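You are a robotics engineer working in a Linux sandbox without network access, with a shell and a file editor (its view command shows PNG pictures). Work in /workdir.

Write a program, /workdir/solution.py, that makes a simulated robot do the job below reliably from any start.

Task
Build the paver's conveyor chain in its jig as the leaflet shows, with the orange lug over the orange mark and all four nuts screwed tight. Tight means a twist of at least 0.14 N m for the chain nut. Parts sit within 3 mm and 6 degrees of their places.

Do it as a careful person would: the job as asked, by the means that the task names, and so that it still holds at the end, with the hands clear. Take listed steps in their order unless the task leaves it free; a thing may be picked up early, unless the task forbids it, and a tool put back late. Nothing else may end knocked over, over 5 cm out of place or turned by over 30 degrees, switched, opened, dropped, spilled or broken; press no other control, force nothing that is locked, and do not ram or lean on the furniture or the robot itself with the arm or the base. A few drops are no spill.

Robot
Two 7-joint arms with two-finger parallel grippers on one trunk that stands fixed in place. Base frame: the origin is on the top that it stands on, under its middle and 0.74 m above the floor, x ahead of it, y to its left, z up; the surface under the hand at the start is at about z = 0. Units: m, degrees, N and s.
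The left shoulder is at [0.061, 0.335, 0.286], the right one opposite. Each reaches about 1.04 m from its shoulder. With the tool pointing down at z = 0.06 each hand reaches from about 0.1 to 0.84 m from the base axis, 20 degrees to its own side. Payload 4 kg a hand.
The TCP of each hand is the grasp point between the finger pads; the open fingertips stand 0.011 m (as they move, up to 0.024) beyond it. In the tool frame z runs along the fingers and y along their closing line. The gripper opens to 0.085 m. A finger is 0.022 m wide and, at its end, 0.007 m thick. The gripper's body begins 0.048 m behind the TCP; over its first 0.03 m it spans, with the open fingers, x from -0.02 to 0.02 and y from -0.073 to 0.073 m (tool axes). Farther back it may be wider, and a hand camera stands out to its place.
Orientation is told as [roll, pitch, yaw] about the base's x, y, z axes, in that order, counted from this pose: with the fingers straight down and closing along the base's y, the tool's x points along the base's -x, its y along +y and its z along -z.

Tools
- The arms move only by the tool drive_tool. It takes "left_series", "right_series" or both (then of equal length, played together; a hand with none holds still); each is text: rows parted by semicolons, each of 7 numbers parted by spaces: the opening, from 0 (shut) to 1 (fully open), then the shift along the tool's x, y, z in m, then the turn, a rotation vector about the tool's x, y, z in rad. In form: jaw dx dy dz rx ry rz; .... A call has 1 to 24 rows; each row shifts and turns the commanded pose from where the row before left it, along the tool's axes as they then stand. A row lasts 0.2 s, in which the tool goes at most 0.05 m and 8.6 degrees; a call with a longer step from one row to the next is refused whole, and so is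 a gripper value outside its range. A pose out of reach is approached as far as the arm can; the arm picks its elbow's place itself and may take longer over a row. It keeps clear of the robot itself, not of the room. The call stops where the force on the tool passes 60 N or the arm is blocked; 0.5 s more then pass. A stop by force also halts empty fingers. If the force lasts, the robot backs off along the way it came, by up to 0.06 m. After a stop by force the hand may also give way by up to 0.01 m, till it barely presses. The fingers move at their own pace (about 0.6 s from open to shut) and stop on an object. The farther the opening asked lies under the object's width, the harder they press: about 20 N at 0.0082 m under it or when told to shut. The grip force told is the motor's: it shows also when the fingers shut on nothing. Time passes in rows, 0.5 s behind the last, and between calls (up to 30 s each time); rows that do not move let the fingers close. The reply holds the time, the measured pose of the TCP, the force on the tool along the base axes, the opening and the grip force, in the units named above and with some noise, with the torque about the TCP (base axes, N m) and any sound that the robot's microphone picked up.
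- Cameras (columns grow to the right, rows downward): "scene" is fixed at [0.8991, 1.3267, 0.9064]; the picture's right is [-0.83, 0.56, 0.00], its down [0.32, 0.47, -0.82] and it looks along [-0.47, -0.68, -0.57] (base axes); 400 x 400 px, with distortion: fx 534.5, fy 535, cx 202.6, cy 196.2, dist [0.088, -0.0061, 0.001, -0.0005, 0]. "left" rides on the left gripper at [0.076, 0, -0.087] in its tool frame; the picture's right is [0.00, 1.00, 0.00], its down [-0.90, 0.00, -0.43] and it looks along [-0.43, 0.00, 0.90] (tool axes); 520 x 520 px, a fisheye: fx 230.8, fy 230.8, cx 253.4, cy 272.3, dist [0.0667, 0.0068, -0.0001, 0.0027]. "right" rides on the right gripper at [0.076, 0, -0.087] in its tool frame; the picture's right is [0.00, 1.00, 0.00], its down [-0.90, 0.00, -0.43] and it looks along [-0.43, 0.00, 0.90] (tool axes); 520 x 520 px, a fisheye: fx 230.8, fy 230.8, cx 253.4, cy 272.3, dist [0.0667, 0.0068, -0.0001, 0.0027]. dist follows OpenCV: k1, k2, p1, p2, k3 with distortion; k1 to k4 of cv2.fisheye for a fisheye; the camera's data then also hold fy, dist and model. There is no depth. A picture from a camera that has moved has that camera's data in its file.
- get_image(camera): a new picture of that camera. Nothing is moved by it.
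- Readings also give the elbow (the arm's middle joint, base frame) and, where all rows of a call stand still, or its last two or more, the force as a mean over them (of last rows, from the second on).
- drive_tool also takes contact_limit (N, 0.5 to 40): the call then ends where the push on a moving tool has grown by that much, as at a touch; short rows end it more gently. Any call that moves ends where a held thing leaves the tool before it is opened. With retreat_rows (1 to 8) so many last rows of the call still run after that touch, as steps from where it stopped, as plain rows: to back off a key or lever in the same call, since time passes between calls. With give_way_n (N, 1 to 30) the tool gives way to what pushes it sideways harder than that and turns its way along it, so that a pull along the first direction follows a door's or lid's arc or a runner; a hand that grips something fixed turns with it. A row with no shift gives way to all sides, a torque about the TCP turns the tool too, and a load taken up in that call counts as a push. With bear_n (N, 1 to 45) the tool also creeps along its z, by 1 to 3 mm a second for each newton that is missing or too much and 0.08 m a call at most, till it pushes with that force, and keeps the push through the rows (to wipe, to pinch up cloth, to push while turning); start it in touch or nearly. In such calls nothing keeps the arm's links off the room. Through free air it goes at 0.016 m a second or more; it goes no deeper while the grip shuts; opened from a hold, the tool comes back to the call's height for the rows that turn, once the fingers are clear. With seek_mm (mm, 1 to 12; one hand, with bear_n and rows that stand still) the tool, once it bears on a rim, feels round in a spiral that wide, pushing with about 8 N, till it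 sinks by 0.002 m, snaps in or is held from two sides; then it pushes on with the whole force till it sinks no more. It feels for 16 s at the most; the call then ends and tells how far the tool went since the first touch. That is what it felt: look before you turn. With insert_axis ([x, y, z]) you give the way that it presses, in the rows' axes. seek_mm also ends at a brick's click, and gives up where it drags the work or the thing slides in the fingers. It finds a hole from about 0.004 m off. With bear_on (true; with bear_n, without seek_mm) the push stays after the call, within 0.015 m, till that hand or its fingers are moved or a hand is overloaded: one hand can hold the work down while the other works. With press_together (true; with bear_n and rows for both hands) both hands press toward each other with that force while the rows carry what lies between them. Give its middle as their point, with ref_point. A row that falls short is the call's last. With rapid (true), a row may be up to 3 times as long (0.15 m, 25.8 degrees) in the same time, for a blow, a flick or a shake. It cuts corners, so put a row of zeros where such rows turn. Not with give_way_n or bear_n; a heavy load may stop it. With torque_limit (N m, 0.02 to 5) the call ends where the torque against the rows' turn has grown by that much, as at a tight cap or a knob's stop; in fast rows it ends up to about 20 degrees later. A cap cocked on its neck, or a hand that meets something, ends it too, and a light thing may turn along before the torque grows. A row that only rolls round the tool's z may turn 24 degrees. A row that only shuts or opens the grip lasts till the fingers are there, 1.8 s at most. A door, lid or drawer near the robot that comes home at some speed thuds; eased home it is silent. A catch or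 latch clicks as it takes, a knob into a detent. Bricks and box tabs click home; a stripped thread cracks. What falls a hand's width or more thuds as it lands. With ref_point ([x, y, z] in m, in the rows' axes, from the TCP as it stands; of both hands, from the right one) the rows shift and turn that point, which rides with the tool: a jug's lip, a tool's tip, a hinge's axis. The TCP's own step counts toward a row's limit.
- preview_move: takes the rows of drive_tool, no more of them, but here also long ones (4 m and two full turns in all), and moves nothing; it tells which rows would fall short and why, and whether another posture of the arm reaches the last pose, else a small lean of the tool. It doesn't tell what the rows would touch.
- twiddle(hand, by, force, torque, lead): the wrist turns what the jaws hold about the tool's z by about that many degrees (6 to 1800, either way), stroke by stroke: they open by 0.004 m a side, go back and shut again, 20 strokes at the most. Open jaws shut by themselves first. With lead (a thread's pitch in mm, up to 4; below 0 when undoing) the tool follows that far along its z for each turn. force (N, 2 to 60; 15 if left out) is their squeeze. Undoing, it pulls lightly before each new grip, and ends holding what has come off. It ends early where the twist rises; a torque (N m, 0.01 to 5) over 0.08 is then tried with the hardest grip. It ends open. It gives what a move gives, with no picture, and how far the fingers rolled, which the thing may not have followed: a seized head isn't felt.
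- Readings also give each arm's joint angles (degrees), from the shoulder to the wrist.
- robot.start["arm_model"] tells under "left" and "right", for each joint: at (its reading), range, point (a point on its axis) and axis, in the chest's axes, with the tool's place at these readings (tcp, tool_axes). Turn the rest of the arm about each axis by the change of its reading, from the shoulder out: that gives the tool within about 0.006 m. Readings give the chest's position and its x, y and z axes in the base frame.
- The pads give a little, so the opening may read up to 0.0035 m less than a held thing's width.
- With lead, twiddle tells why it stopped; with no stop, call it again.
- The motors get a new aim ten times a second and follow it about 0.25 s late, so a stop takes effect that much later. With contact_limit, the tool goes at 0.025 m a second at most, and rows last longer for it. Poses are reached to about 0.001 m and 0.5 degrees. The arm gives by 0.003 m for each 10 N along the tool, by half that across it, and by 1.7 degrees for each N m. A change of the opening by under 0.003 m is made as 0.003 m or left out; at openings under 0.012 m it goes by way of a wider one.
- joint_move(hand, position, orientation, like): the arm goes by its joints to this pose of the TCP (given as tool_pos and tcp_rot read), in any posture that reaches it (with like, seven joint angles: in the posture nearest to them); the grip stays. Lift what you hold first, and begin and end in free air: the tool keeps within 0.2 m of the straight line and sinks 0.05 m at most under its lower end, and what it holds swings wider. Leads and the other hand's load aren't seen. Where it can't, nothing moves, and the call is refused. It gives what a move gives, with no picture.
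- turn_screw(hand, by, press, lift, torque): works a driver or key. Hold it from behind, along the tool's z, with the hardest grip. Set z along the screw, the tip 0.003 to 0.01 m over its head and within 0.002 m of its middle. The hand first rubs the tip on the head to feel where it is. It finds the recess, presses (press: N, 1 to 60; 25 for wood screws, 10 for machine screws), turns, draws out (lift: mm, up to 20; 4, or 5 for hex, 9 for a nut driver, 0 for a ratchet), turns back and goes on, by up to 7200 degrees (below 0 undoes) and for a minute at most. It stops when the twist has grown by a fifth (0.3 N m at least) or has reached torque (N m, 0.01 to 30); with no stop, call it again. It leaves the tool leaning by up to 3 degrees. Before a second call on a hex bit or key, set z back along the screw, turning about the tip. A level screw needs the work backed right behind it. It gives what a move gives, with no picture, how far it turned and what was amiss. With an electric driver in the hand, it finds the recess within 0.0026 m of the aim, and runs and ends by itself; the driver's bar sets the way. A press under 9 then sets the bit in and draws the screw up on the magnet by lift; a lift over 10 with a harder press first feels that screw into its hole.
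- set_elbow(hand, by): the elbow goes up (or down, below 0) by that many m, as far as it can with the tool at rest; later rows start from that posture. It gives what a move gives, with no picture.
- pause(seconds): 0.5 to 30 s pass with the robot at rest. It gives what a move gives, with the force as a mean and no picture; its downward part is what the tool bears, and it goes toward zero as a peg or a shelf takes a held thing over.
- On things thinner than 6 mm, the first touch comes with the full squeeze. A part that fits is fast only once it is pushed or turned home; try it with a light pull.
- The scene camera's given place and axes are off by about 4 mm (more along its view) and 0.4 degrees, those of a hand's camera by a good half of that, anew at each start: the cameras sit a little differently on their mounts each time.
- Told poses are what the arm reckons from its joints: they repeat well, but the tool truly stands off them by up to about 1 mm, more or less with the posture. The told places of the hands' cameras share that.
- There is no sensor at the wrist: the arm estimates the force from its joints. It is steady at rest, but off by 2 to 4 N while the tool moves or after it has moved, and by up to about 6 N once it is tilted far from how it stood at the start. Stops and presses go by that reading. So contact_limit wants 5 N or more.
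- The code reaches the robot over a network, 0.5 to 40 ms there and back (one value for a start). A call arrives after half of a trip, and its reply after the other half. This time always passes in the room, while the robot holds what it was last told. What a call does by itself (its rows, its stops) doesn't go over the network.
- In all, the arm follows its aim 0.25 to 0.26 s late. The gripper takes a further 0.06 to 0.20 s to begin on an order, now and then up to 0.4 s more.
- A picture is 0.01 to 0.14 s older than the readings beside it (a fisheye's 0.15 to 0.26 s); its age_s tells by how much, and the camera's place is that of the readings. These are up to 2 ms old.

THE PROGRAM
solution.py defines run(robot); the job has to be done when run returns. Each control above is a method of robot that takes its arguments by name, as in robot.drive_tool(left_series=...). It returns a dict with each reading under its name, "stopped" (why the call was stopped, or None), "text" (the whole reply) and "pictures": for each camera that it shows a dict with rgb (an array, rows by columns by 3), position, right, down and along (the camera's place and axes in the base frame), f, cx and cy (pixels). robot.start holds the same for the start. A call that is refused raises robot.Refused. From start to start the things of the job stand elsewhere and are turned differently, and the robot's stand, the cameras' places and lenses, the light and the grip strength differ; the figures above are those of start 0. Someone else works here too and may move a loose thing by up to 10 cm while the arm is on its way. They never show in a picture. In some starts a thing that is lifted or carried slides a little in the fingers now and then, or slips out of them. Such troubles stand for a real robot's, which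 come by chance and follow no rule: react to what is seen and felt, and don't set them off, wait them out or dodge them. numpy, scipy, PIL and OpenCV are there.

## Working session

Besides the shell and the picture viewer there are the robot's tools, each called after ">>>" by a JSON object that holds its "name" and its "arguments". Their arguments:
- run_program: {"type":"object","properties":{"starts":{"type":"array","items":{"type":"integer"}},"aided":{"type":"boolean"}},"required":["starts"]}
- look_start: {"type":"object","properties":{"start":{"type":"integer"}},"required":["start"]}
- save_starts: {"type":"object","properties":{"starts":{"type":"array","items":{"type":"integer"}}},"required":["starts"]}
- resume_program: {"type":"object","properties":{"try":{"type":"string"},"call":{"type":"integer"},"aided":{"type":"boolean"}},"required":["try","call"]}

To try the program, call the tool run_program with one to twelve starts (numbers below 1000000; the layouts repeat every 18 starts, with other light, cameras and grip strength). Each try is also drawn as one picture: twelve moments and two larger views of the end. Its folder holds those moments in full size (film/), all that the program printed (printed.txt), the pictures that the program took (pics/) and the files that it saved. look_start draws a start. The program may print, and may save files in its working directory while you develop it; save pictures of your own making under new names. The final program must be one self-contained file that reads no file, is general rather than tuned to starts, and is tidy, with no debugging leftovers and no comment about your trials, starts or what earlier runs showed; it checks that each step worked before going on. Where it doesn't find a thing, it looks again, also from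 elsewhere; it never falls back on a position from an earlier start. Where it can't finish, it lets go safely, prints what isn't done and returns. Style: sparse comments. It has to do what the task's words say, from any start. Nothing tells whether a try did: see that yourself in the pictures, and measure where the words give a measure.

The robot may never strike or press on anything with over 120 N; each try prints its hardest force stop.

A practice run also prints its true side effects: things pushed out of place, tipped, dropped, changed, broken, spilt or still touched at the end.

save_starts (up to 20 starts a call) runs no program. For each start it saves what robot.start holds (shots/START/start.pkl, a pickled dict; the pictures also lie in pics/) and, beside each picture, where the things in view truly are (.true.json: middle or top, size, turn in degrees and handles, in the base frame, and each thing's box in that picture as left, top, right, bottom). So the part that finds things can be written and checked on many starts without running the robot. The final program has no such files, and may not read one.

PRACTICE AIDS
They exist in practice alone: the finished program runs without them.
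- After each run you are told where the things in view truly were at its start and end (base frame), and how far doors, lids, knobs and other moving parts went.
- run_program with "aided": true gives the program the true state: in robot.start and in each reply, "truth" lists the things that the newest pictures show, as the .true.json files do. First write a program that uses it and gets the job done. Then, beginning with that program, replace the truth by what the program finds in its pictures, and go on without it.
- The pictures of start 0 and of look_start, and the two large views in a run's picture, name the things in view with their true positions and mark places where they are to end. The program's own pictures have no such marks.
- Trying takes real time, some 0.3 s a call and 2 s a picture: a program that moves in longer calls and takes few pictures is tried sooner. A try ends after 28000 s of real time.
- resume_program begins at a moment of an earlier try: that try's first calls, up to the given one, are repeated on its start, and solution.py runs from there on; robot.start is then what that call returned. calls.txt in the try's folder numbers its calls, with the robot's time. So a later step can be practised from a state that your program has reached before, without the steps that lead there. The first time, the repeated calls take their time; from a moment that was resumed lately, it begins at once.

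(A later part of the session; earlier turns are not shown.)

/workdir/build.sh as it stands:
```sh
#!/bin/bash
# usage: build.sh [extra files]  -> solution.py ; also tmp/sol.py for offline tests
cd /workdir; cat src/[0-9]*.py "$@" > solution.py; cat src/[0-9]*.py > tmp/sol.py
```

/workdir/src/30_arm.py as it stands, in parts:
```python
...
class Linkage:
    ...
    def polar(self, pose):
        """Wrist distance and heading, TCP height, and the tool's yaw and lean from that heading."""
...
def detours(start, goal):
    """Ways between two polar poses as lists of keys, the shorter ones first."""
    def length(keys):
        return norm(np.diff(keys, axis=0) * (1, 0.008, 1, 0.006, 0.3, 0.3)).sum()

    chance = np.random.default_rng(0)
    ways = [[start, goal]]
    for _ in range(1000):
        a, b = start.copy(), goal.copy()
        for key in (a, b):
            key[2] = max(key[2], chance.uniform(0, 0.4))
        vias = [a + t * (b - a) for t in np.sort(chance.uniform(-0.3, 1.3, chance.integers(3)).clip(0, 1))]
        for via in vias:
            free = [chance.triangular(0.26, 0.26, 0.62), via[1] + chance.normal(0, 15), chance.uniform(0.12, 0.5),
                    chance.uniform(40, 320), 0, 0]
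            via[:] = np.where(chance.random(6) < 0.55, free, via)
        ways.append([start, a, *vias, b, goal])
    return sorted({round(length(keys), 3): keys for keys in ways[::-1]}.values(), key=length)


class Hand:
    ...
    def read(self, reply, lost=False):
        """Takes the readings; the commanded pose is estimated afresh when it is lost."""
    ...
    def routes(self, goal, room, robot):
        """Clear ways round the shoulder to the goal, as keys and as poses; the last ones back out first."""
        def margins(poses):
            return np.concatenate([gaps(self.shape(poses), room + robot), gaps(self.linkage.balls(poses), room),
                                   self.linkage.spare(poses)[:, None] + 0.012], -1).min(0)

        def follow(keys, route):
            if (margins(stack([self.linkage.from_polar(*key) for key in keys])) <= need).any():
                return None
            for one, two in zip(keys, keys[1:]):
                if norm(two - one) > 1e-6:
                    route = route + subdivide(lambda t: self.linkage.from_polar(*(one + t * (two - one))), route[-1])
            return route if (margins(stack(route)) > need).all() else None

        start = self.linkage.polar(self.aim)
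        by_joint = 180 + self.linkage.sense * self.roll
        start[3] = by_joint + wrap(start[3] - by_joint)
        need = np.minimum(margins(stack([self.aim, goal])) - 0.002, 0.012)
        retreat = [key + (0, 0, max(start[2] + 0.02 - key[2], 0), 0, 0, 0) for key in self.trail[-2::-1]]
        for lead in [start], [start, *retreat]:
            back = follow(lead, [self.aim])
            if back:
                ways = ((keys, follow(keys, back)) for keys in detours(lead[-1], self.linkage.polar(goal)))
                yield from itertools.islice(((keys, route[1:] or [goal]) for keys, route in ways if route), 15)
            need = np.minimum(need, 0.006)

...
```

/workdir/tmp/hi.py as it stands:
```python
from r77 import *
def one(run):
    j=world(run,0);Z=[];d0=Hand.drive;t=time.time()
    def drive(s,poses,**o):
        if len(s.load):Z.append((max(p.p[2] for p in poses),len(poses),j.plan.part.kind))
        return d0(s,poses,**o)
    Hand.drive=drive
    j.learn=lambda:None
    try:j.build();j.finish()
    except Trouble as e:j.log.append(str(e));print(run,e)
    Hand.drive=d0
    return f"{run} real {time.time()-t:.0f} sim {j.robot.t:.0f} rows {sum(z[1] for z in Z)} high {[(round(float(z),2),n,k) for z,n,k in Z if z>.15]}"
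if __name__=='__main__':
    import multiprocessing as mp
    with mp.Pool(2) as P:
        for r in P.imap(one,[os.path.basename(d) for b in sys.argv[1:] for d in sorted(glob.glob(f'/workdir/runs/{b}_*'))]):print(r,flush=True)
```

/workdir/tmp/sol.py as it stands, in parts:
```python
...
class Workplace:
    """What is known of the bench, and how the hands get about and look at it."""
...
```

```bash
cd /workdir; python - <<'E'
def sub(f,a,b):
    s=open(f).read();assert s.count(a)==1,(f,a,s.count(a))
    open(f,'w').write(s.replace(a,b))
A='src/30_arm.py'
sub(A,'''the shorter ones first."""''','''the shorter and lower ones first."""''')
sub(A,'(1, 0.008, 1, 0.006, 0.3, 0.3)','(1, 0.008, 3, 0.006, 0.3, 0.3)')
sub(A,'''    for _ in range(1000):
        a, b = start.copy(), goal.copy()
        for key in (a, b):
            key[2] = max(key[2], chance.uniform(0, 0.4))
        vias = [a + t * (b - a) for t in np.sort(chance.uniform(-0.3, 1.3, chance.integers(3)).clip(0, 1))]
        for via in vias:
            free = [chance.triangular(0.26, 0.26, 0.62), via[1] + chance.normal(0, 15), chance.uniform(0.12, 0.5),
                    chance.uniform(40, 320), 0, 0]
''','''    for ceiling in np.linspace(-0.1, 0.8, 2000).clip(0.13, 0.5):
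        a, b = start.copy(), goal.copy()
        for key in (a, b):
            key[2] = max(key[2], chance.uniform(0, ceiling - 0.1))
        vias = [a + t * (b - a) for t in np.sort(chance.uniform(-0.3, 1.3, chance.integers(3)).clip(0, 1))]
        for via in vias:
            free = [chance.triangular(0.255, 0.255, 0.62), via[1] + chance.normal(0, 15),
                    chance.uniform(0.12, ceiling), chance.uniform(40, 320), 0, 0]
''')
E
./build.sh dev/dbg.py; cd tmp; export OMP_NUM_THREADS=1; python r77.py | grep load; timeout 570 python hi.py 019 020
```

```text
left load 0 20 zmax 0.130 [0.03 0.23 0.11] 
left load 28 12 zmax 0.136 [0.17 0.01 0.12] 
left load 28 6 zmax 0.121 [0.17 0.01 0.03] 
019_start64 real 9 sim 308 rows 519 high []
019_start65 real 9 sim 297 rows 502 high []
019_start66 real 12 sim 307 rows 520 high []
019_start67 real 25 sim 309 rows 531 high [(0.27, 24, 'roller')]
019_start68 real 11 sim 311 rows 538 high []
019_start69 real 10 sim 317 rows 492 high []
019_start70 real 9 sim 300 rows 517 high []
019_start71 real 9 sim 315 rows 526 high []
019_start72 real 15 sim 322 rows 532 high []
019_start73 real 9 sim 298 rows 501 high []
019_start74 real 12 sim 308 rows 535 high []
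019_start75 real 8 sim 295 rows 498 high []
020_start76 real 9 sim 298 rows 501 high []
020_start77 real 9 sim 309 rows 518 high []
020_start78 real 22 sim 320 rows 542 high [(0.21, 24, 'roller')]
020_start79 real 9 sim 308 rows 505 high []
020_start80 real 10 sim 311 rows 525 high []
020_start81 real 12 sim 318 rows 567 high []
020_start82 real 9 sim 310 rows 522 high []
020_start83 real 9 sim 297 rows 502 high []
020_start84 real 12 sim 305 rows 514 high []
020_start85 real 25 sim 308 rows 531 high [(0.27, 24, 'roller')]
020_start86 real 10 sim 312 rows 530 high []
020_start87 real 9 sim 317 rows 491 high []
```

```bash
cd /workdir; sed -i 's/chance.triangular(0.255, 0.255, 0.62)/chance.triangular(0.2, 0.22, 0.62)/' src/30_arm.py; ./build.sh dev/dbg.py; cd tmp; export OMP_NUM_THREADS=1; timeout 570 python hi.py 019 020 | awk '{s+=$5; if($0!~/\[\]/)print} END{print s/NR}'; cat pk.py
```

```text
307.958
from fake import *
S=pickle.load(open('/workdir/runs/019_start67/states.pkl','rb'))[10]
def mk():
    st=pickle.load(open('/workdir/shots/13/start.pkl','rb'));st.update(S['start']);j=Blind(Fake(st));j.log=[]
    B=lambda l:[Body([Solid(*x) for x in b],Pose(*p)) for b,p in l]
    j.jig=Pose(*S['jig']);j.furniture=B(S['furniture']);j.rack=B(S['rack']);j.leaflet=Body(LEAFLET,Pose(*S['leaflet']))
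    j.loose=[Part(k,Pose(p,R)) for k,p,R in S['loose']];j.mounted=[Part(k,Pose(p,R)) for k,p,R in S['mounted']]
    for p,s in zip(j.mounted,S['steps']):p.step=s
    j.busy=[h for h in j.hands if h.name in S['busy']];j.last_seen=j.jig.p
    for h in j.hands:
        f=j.robot.hands[h.name];h.aim=h.pose=f.pose=Pose(*S['hands'][h.name][1]);h.roll=f.roll=(h.linkage.polar(h.pose)[3]-180)*h.linkage.sense;h.elbow=h.linkage.joints(h.pose)[0]
    return j
t0=Hand.travel
def tr(s,g,*a):
    t=time.time();r0=s.robot.t;r=t0(s,g,*a)
    if V:print(s.name,r,g.p,f'cpu {time.time()-t:.1f} sim {s.robot.t-r0:.0f}',np.array(s.trail)[:,:4].round(2).tolist() if r and len(s.trail) else '')
    return r
Hand.travel=tr
V=0
rng=np.random.default_rng(1)
for k in range(14):
    j=mk();p=[p for p in j.loose if p.kind=='roller'][0];p.pose=level(rng.uniform(-.1,.02),rng.uniform(.11,.2));t=time.time();out=[]
    for _ in range(6):
        try:j.advance(RECIPE[10])
        except Trouble as e:out.append(str(e))
        if RECIPE[10] not in j.remaining():out.append('OK');break
    print(p.pose.p,out,j.log,f'cpu {time.time()-t:.0f} sim {j.robot.t:.0f}',flush=True)
```

```bash
cd /workdir; grep -h "stray\|plan \|TROUBLE" runs/020_start77/dbg.txt | awk '$1>600' | sed 's/array//; s/  */ /g' | cut -c1-130 | awk '!/stray/ || /score 0\.[7-9]|score 1/'; echo; for r in runs/01[5-9]_* runs/020_*; do [ -f $r/dbg.txt ] && grep -H "stray" $r/dbg.txt | grep "score 0\.[89]" | sed 's/array//; s/  */ /g; s/runs.//; s/.dbg.txt//' | cut -c1-140; done | grep -v 020_start77 | grep "score 0.8\|score 0.9[0-2]"
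```

```text
 619.6 stray roller [-60.22 61.29 0.26] [87, 88, 89] (([-19.3 , -27.83, 15.93]), 'tilt 90', 'score 0.81')
 619.6 TROUBLE in choose : the roller can't be taken as it seems to lie
 647.7 stray roller [-19.3 -27.83 15.93] [90, 91, 92] (([-19.23, -21.06, 15.93]), 'tilt 90', 'score 0.76')
 693.4 stray roller [-60.22 61.29 0.26] [96, 97, 98] (([-21.06, -27.48, 15.93]), 'tilt 90', 'score 0.80')
 723.9 stray roller [ 116.37 -115.68 0.26] [99, 100, 101] (([ 196.39, -303.37, 23.63]), 'tilt 52', 'score 0.71')
 873.1 stray roller [626.04 392.88 0.26] [117, 118, 119] (([564.15, 215.6 , 13. ]), 'tilt 79', 'score 0.92')
 873.1 TROUBLE in choose : the roller can't be taken as it seems to lie
 898.9 stray roller [564.15 215.6 13. ] [120, 121, 122] (([441.56, 70.28, 15.93]), 'tilt 90', 'score 0.74')
 963.8 stray roller [626.04 392.88 0.26] [129, 130, 131] (([571.54, 222.77, 15.82]), 'tilt 79', 'score 0.92')
 963.8 TROUBLE in choose : the roller can't be taken as it seems to lie
 989.9 stray roller [571.54 222.77 15.82] [132, 133, 134] (([469.94, 92.8 , 28.93]), 'tilt 90', 'score 0.80')
 989.9 plan left [469.94 92.8 28.93] tilt 90 cost 10.4 pitch 20 pinch 1 DRAG [-0.03 0.03 0. ] 
1140.4 stray roller [626.04 392.88 0.26] [150, 151, 152] (([565.37, 216.84, 13.85]), 'tilt 79', 'score 0.90')
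1259.0 stray roller [-60.22 61.29 0.26] [162, 163, 164] (([-19.86, -3.73, 15.93]), 'tilt 90', 'score 0.85')
1351.0 stray roller [286.26 53.84 0.26] [174, 175, 176] (([473.34, 137. , 15.93]), 'tilt 90', 'score 0.86')
1351.0 TROUBLE in choose : the roller can't be taken as it seems to lie
1468.9 stray roller [626.04 392.88 0.26] [189, 190, 191] (([566.56, 217.52, 13.26]), 'tilt 79', 'score 0.96')
1610.2 stray roller [767.61 534.15 0.26] [204, 205, 206] (([908.2 , 354.11, 23.19]), 'tilt 24', 'score 0.93')
1610.2 plan left [908.2 354.11 23.19] tilt 24 cost 5.7 pitch 50 pinch 0 STAGING
1635.6 TROUBLE in fetch : the roller has moved
1648.7 stray roller [908.2 354.11 23.19] [208, 209, 210] (([949.29, 335.41, 10.63]), 'tilt 25', 'score 0.76')
1709.5 stray roller [626.04 392.88 0.26] [217, 218, 219] (([566.32, 217.5 , 13.46]), 'tilt 79', 'score 0.92')
1821.1 stray roller [286.26 53.84 0.26] [232, 233, 234] (([171.32, 209.19, 10.89]), 'tilt 47', 'score 0.75')
1889.4 stray roller [ 116.37 -115.68 0.26] [238, 239, 240] (([ 196. , -302.03, 25.77]), 'tilt 52', 'score 0.71')
1921.8 stray roller [-60.22 61.29 0.26] [241, 242, 243] (([-22.69, -3.09, 15.93]), 'tilt 90', 'score 0.84')
1953.4 stray roller [767.61 534.15 0.26] [244, 245, 246] (([945.6 , 331.88, 9.47]), 'tilt 24', 'score 0.79')
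2084.5 stray roller [286.26 53.84 0.26] [262, 263, 264] (([362.9 , 37.44, 15.93]), 'tilt 90', 'score 0.73')
2183.8 stray roller [-60.22 61.29 0.26] [271, 272, 273] (([-23.38, -38.93, 15.93]), 'tilt 90', 'score 0.82')

016_start45: 198.0 stray bushed link [409. 310.1 114.1] [32, 33, 34] (([410.96, 390.17, 5.46]), 'tilt 7', 'score 0.88')
016_start45: 466.4 stray roller [303.1 -10.5 118.2] [69, 70, 71] (([302.82, -10.12, -0. ]), 'tilt 0', 'score 0.86')
016_start45: 497.8 stray roller [303.6 -9.4 118.5] [73, 74, 75] (([302.96, -9.64, -0. ]), 'tilt 0', 'score 0.88')
016_start45: 609.6 stray roller [315.6 9.2 117.8] [86, 87, 88] (([318.77, 8.49, -0. ]), 'tilt 0', 'score 0.88')
016_start45: 989.5 stray lug bar [388.4 267.2 83.4] [134, 135, 136] (([394.53, 259.41, 62.35]), 'tilt 10', 'score 0.81')
016_start46: 535.9 stray roller [ 51.3 227.9 118.8] [77, 78, 79] (([ 49.79, 230.4 , -0. ]), 'tilt 0', 'score 0.84')
018_start58:2347.4 stray outer bar [307.1 172.5 85.3] [275, 276, 277] (([305.45, 168.99, 57.03]), 'tilt 7', 'score 0.91')
018_start58:2403.1 stray outer bar [304.9 169.1 79.8] [284, 285, 286] (([305.72, 168.85, 57.03]), 'tilt 6', 'score 0.86')
018_start58:2455.6 stray outer bar [305.6 169.5 79.6] [293, 294, 295] (([305.73, 168.86, 57.05]), 'tilt 6', 'score 0.86')
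018_start58:2510.3 stray outer bar [305.7 170.6 79.9] [302, 303, 304] (([305.85, 169.3 , 57.51]), 'tilt 7', 'score 0.92')
018_start58:2566.8 stray outer bar [305.7 170.5 80.9] [311, 312, 313] (([305.91, 169.15, 57.25]), 'tilt 7', 'score 0.88')
018_start58:2622.9 stray outer bar [306. 170.3 80.4] [320, 321, 322] (([306.32, 169.19, 56.75]), 'tilt 6', 'score 0.88')
018_start58:2678.7 stray outer bar [305.1 170.1 78.7] [329, 330, 331] (([306.03, 169.56, 56.8 ]), 'tilt 6', 'score 0.90')
018_start58:2735.1 stray outer bar [305.3 170. 79.4] [338, 339, 340] (([306.13, 169.43, 57.08]), 'tilt 7', 'score 0.90')
018_start58:2790.7 stray outer bar [306.4 170.5 80.2] [347, 348, 349] (([306.38, 169.22, 57.07]), 'tilt 7', 'score 0.89')
018_start58:2846.9 stray outer bar [306. 170.4 80.6] [356, 357, 358] (([306.28, 169.4 , 56.95]), 'tilt 8', 'score 0.90')
018_start58:2958.0 stray outer bar [305.5 169.9 79.4] [374, 375, 376] (([306.45, 169.25, 56.86]), 'tilt 7', 'score 0.92')
018_start58:3015.1 stray outer bar [305.7 169.8 79.7] [383, 384, 385] (([306.22, 169.52, 57.01]), 'tilt 7', 'score 0.92')
018_start58:3071.3 stray outer bar [305.6 170.4 80.4] [392, 393, 394] (([306.13, 169.62, 56.85]), 'tilt 8', 'score 0.92')
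018_start58:3127.5 stray outer bar [306. 170.4 80.1] [401, 402, 403] (([306.23, 169.36, 56.92]), 'tilt 7', 'score 0.90')
018_start58:3184.6 stray outer bar [305.7 169.8 79.6] [410, 411, 412] (([306.36, 169.29, 57.24]), 'tilt 7', 'score 0.92')
018_start58:3241.1 stray outer bar [305.6 170.4 80.3] [419, 420, 421] (([306.11, 169.81, 56.87]), 'tilt 7', 'score 0.90')
018_start58:3296.7 stray outer bar [305.9 170.9 80.1] [428, 429, 430] (([306.27, 169.46, 56.97]), 'tilt 7', 'score 0.92')
018_start58:3352.7 stray outer bar [306.3 170.6 80.5] [437, 438, 439] (([306.54, 169.54, 56.85]), 'tilt 8', 'score 0.91')
018_start58:3407.8 stray outer bar [305.4 169.8 79.5] [446, 447, 448] (([306.33, 169.46, 56.67]), 'tilt 6', 'score 0.90')
018_start59: 752.5 stray inner bar [ 217.69 -289.12 37.35] [97, 98, 99] (([ 111.65, -471.06, 44.27]), 'tilt 49', 'score 0.88')
018_start63:1230.1 stray inner bar [257.2 121.8 97. ] [153, 154, 155] (([205.23, 289.77, 12.72]), 'tilt 57', 'score 0.85')
018_start63:1382.3 stray inner bar [262.1 126.8 90.5] [170, 171, 172] (([160.92, 248.3 , 11.54]), 'tilt 57', 'score 0.89')
018_start63:1696.3 stray inner bar [265.3 127.7 117.9] [203, 204, 205] (([292.5 , 129.39, 36.58]), 'tilt 42', 'score 0.86')
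```

```bash
cd /workdir; python - <<'E'
def sub(f,a,b):
    s=open(f).read();assert s.count(a)==1,(f,a,s.count(a))
    open(f,'w').write(s.replace(a,b))
A='src/30_arm.py'
sub(A,'''"""Ways between two polar poses as lists of keys, the shorter and lower ones first."""''','''"""Ways between two polar poses as a length and a list of keys, the shorter and lower ones first."""''')
sub(A,'''    return sorted({round(length(keys), 3): keys for keys in ways[::-1]}.values(), key=length)''',
'''    return sorted({round(length(keys), 3): keys for keys in ways[::-1]}.items())''')
sub(A,'''            back = follow(lead, [self.aim])
            if back:
                ways = ((keys, follow(keys, back)) for keys in detours(lead[-1], self.linkage.polar(goal)))
                yield from itertools.islice(((keys, route[1:] or [goal]) for keys, route in ways if route), 15)
''','''            back, least = follow(lead, [self.aim]), 0
            for length, keys in detours(lead[-1], self.linkage.polar(goal)) if back else ():
                route = length >= least and follow(keys, back)
                if route:
                    least = 1.05 * length
                    yield keys, route[1:] or [goal]
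''')
E
./build.sh dev/dbg.py; cd tmp; export OMP_NUM_THREADS=1; timeout 400 python hi.py 019 020 | awk '{s+=$5; r+=$3; if($0!~/\[\]/)print} END{print s/NR, r/NR}'; timeout 170 python pk.py
```

```text
307.958 9.25
[0.22 0.16 0.09] ['OK'] ['rL0.9'] cpu 1 sim 15
[0.22 0.16 0.09] ['OK'] ['rL0.9'] cpu 2 sim 18
[0.23 0.16 0.09] ['OK'] ['rL0.7'] cpu 2 sim 17
[0.24 0.05 0.09] ['OK'] ['rR1.2'] cpu 0 sim 19
[0.23 0.16 0.09] ['OK'] ['rL1.0'] cpu 3 sim 18
[0.24 0.05 0.09] ['OK'] ['rR1.2'] cpu 0 sim 19
[0.22 0.16 0.09] ['OK'] ['rL0.9'] cpu 2 sim 16
[0.23 0.16 0.09] ['OK'] ['rL0.7'] cpu 2 sim 18
[0.23 0.16 0.09] ['OK'] ['rL0.7'] cpu 2 sim 16
[0.23 0.16 0.09] ['OK'] ['rL0.7'] cpu 2 sim 17
[0.24 0.05 0.09] ['OK'] ['rR1.4'] cpu 0 sim 20
[0.22 0.16 0.09] ['OK'] ['rL1.0'] cpu 2 sim 16
[0.23 0.05 0.09] ['OK'] ['rR1.1'] cpu 0 sim 20
[0.23 0.16 0.09] ['OK'] ['rL0.8'] cpu 2 sim 18
```

```bash
cd /workdir; cp -r src bak/src_v7; cat dev/stress.py; cat >> dev/stress.py <<'E'
_unc0=Workplace.uncovered
Workplace.uncovered=lambda s,p:p.kind!='nut' and _unc0(s,p)
E
./build.sh dev/dbg.py dev/stress.py
```

```text
_DROP=.15;_NOSCREW=1
```

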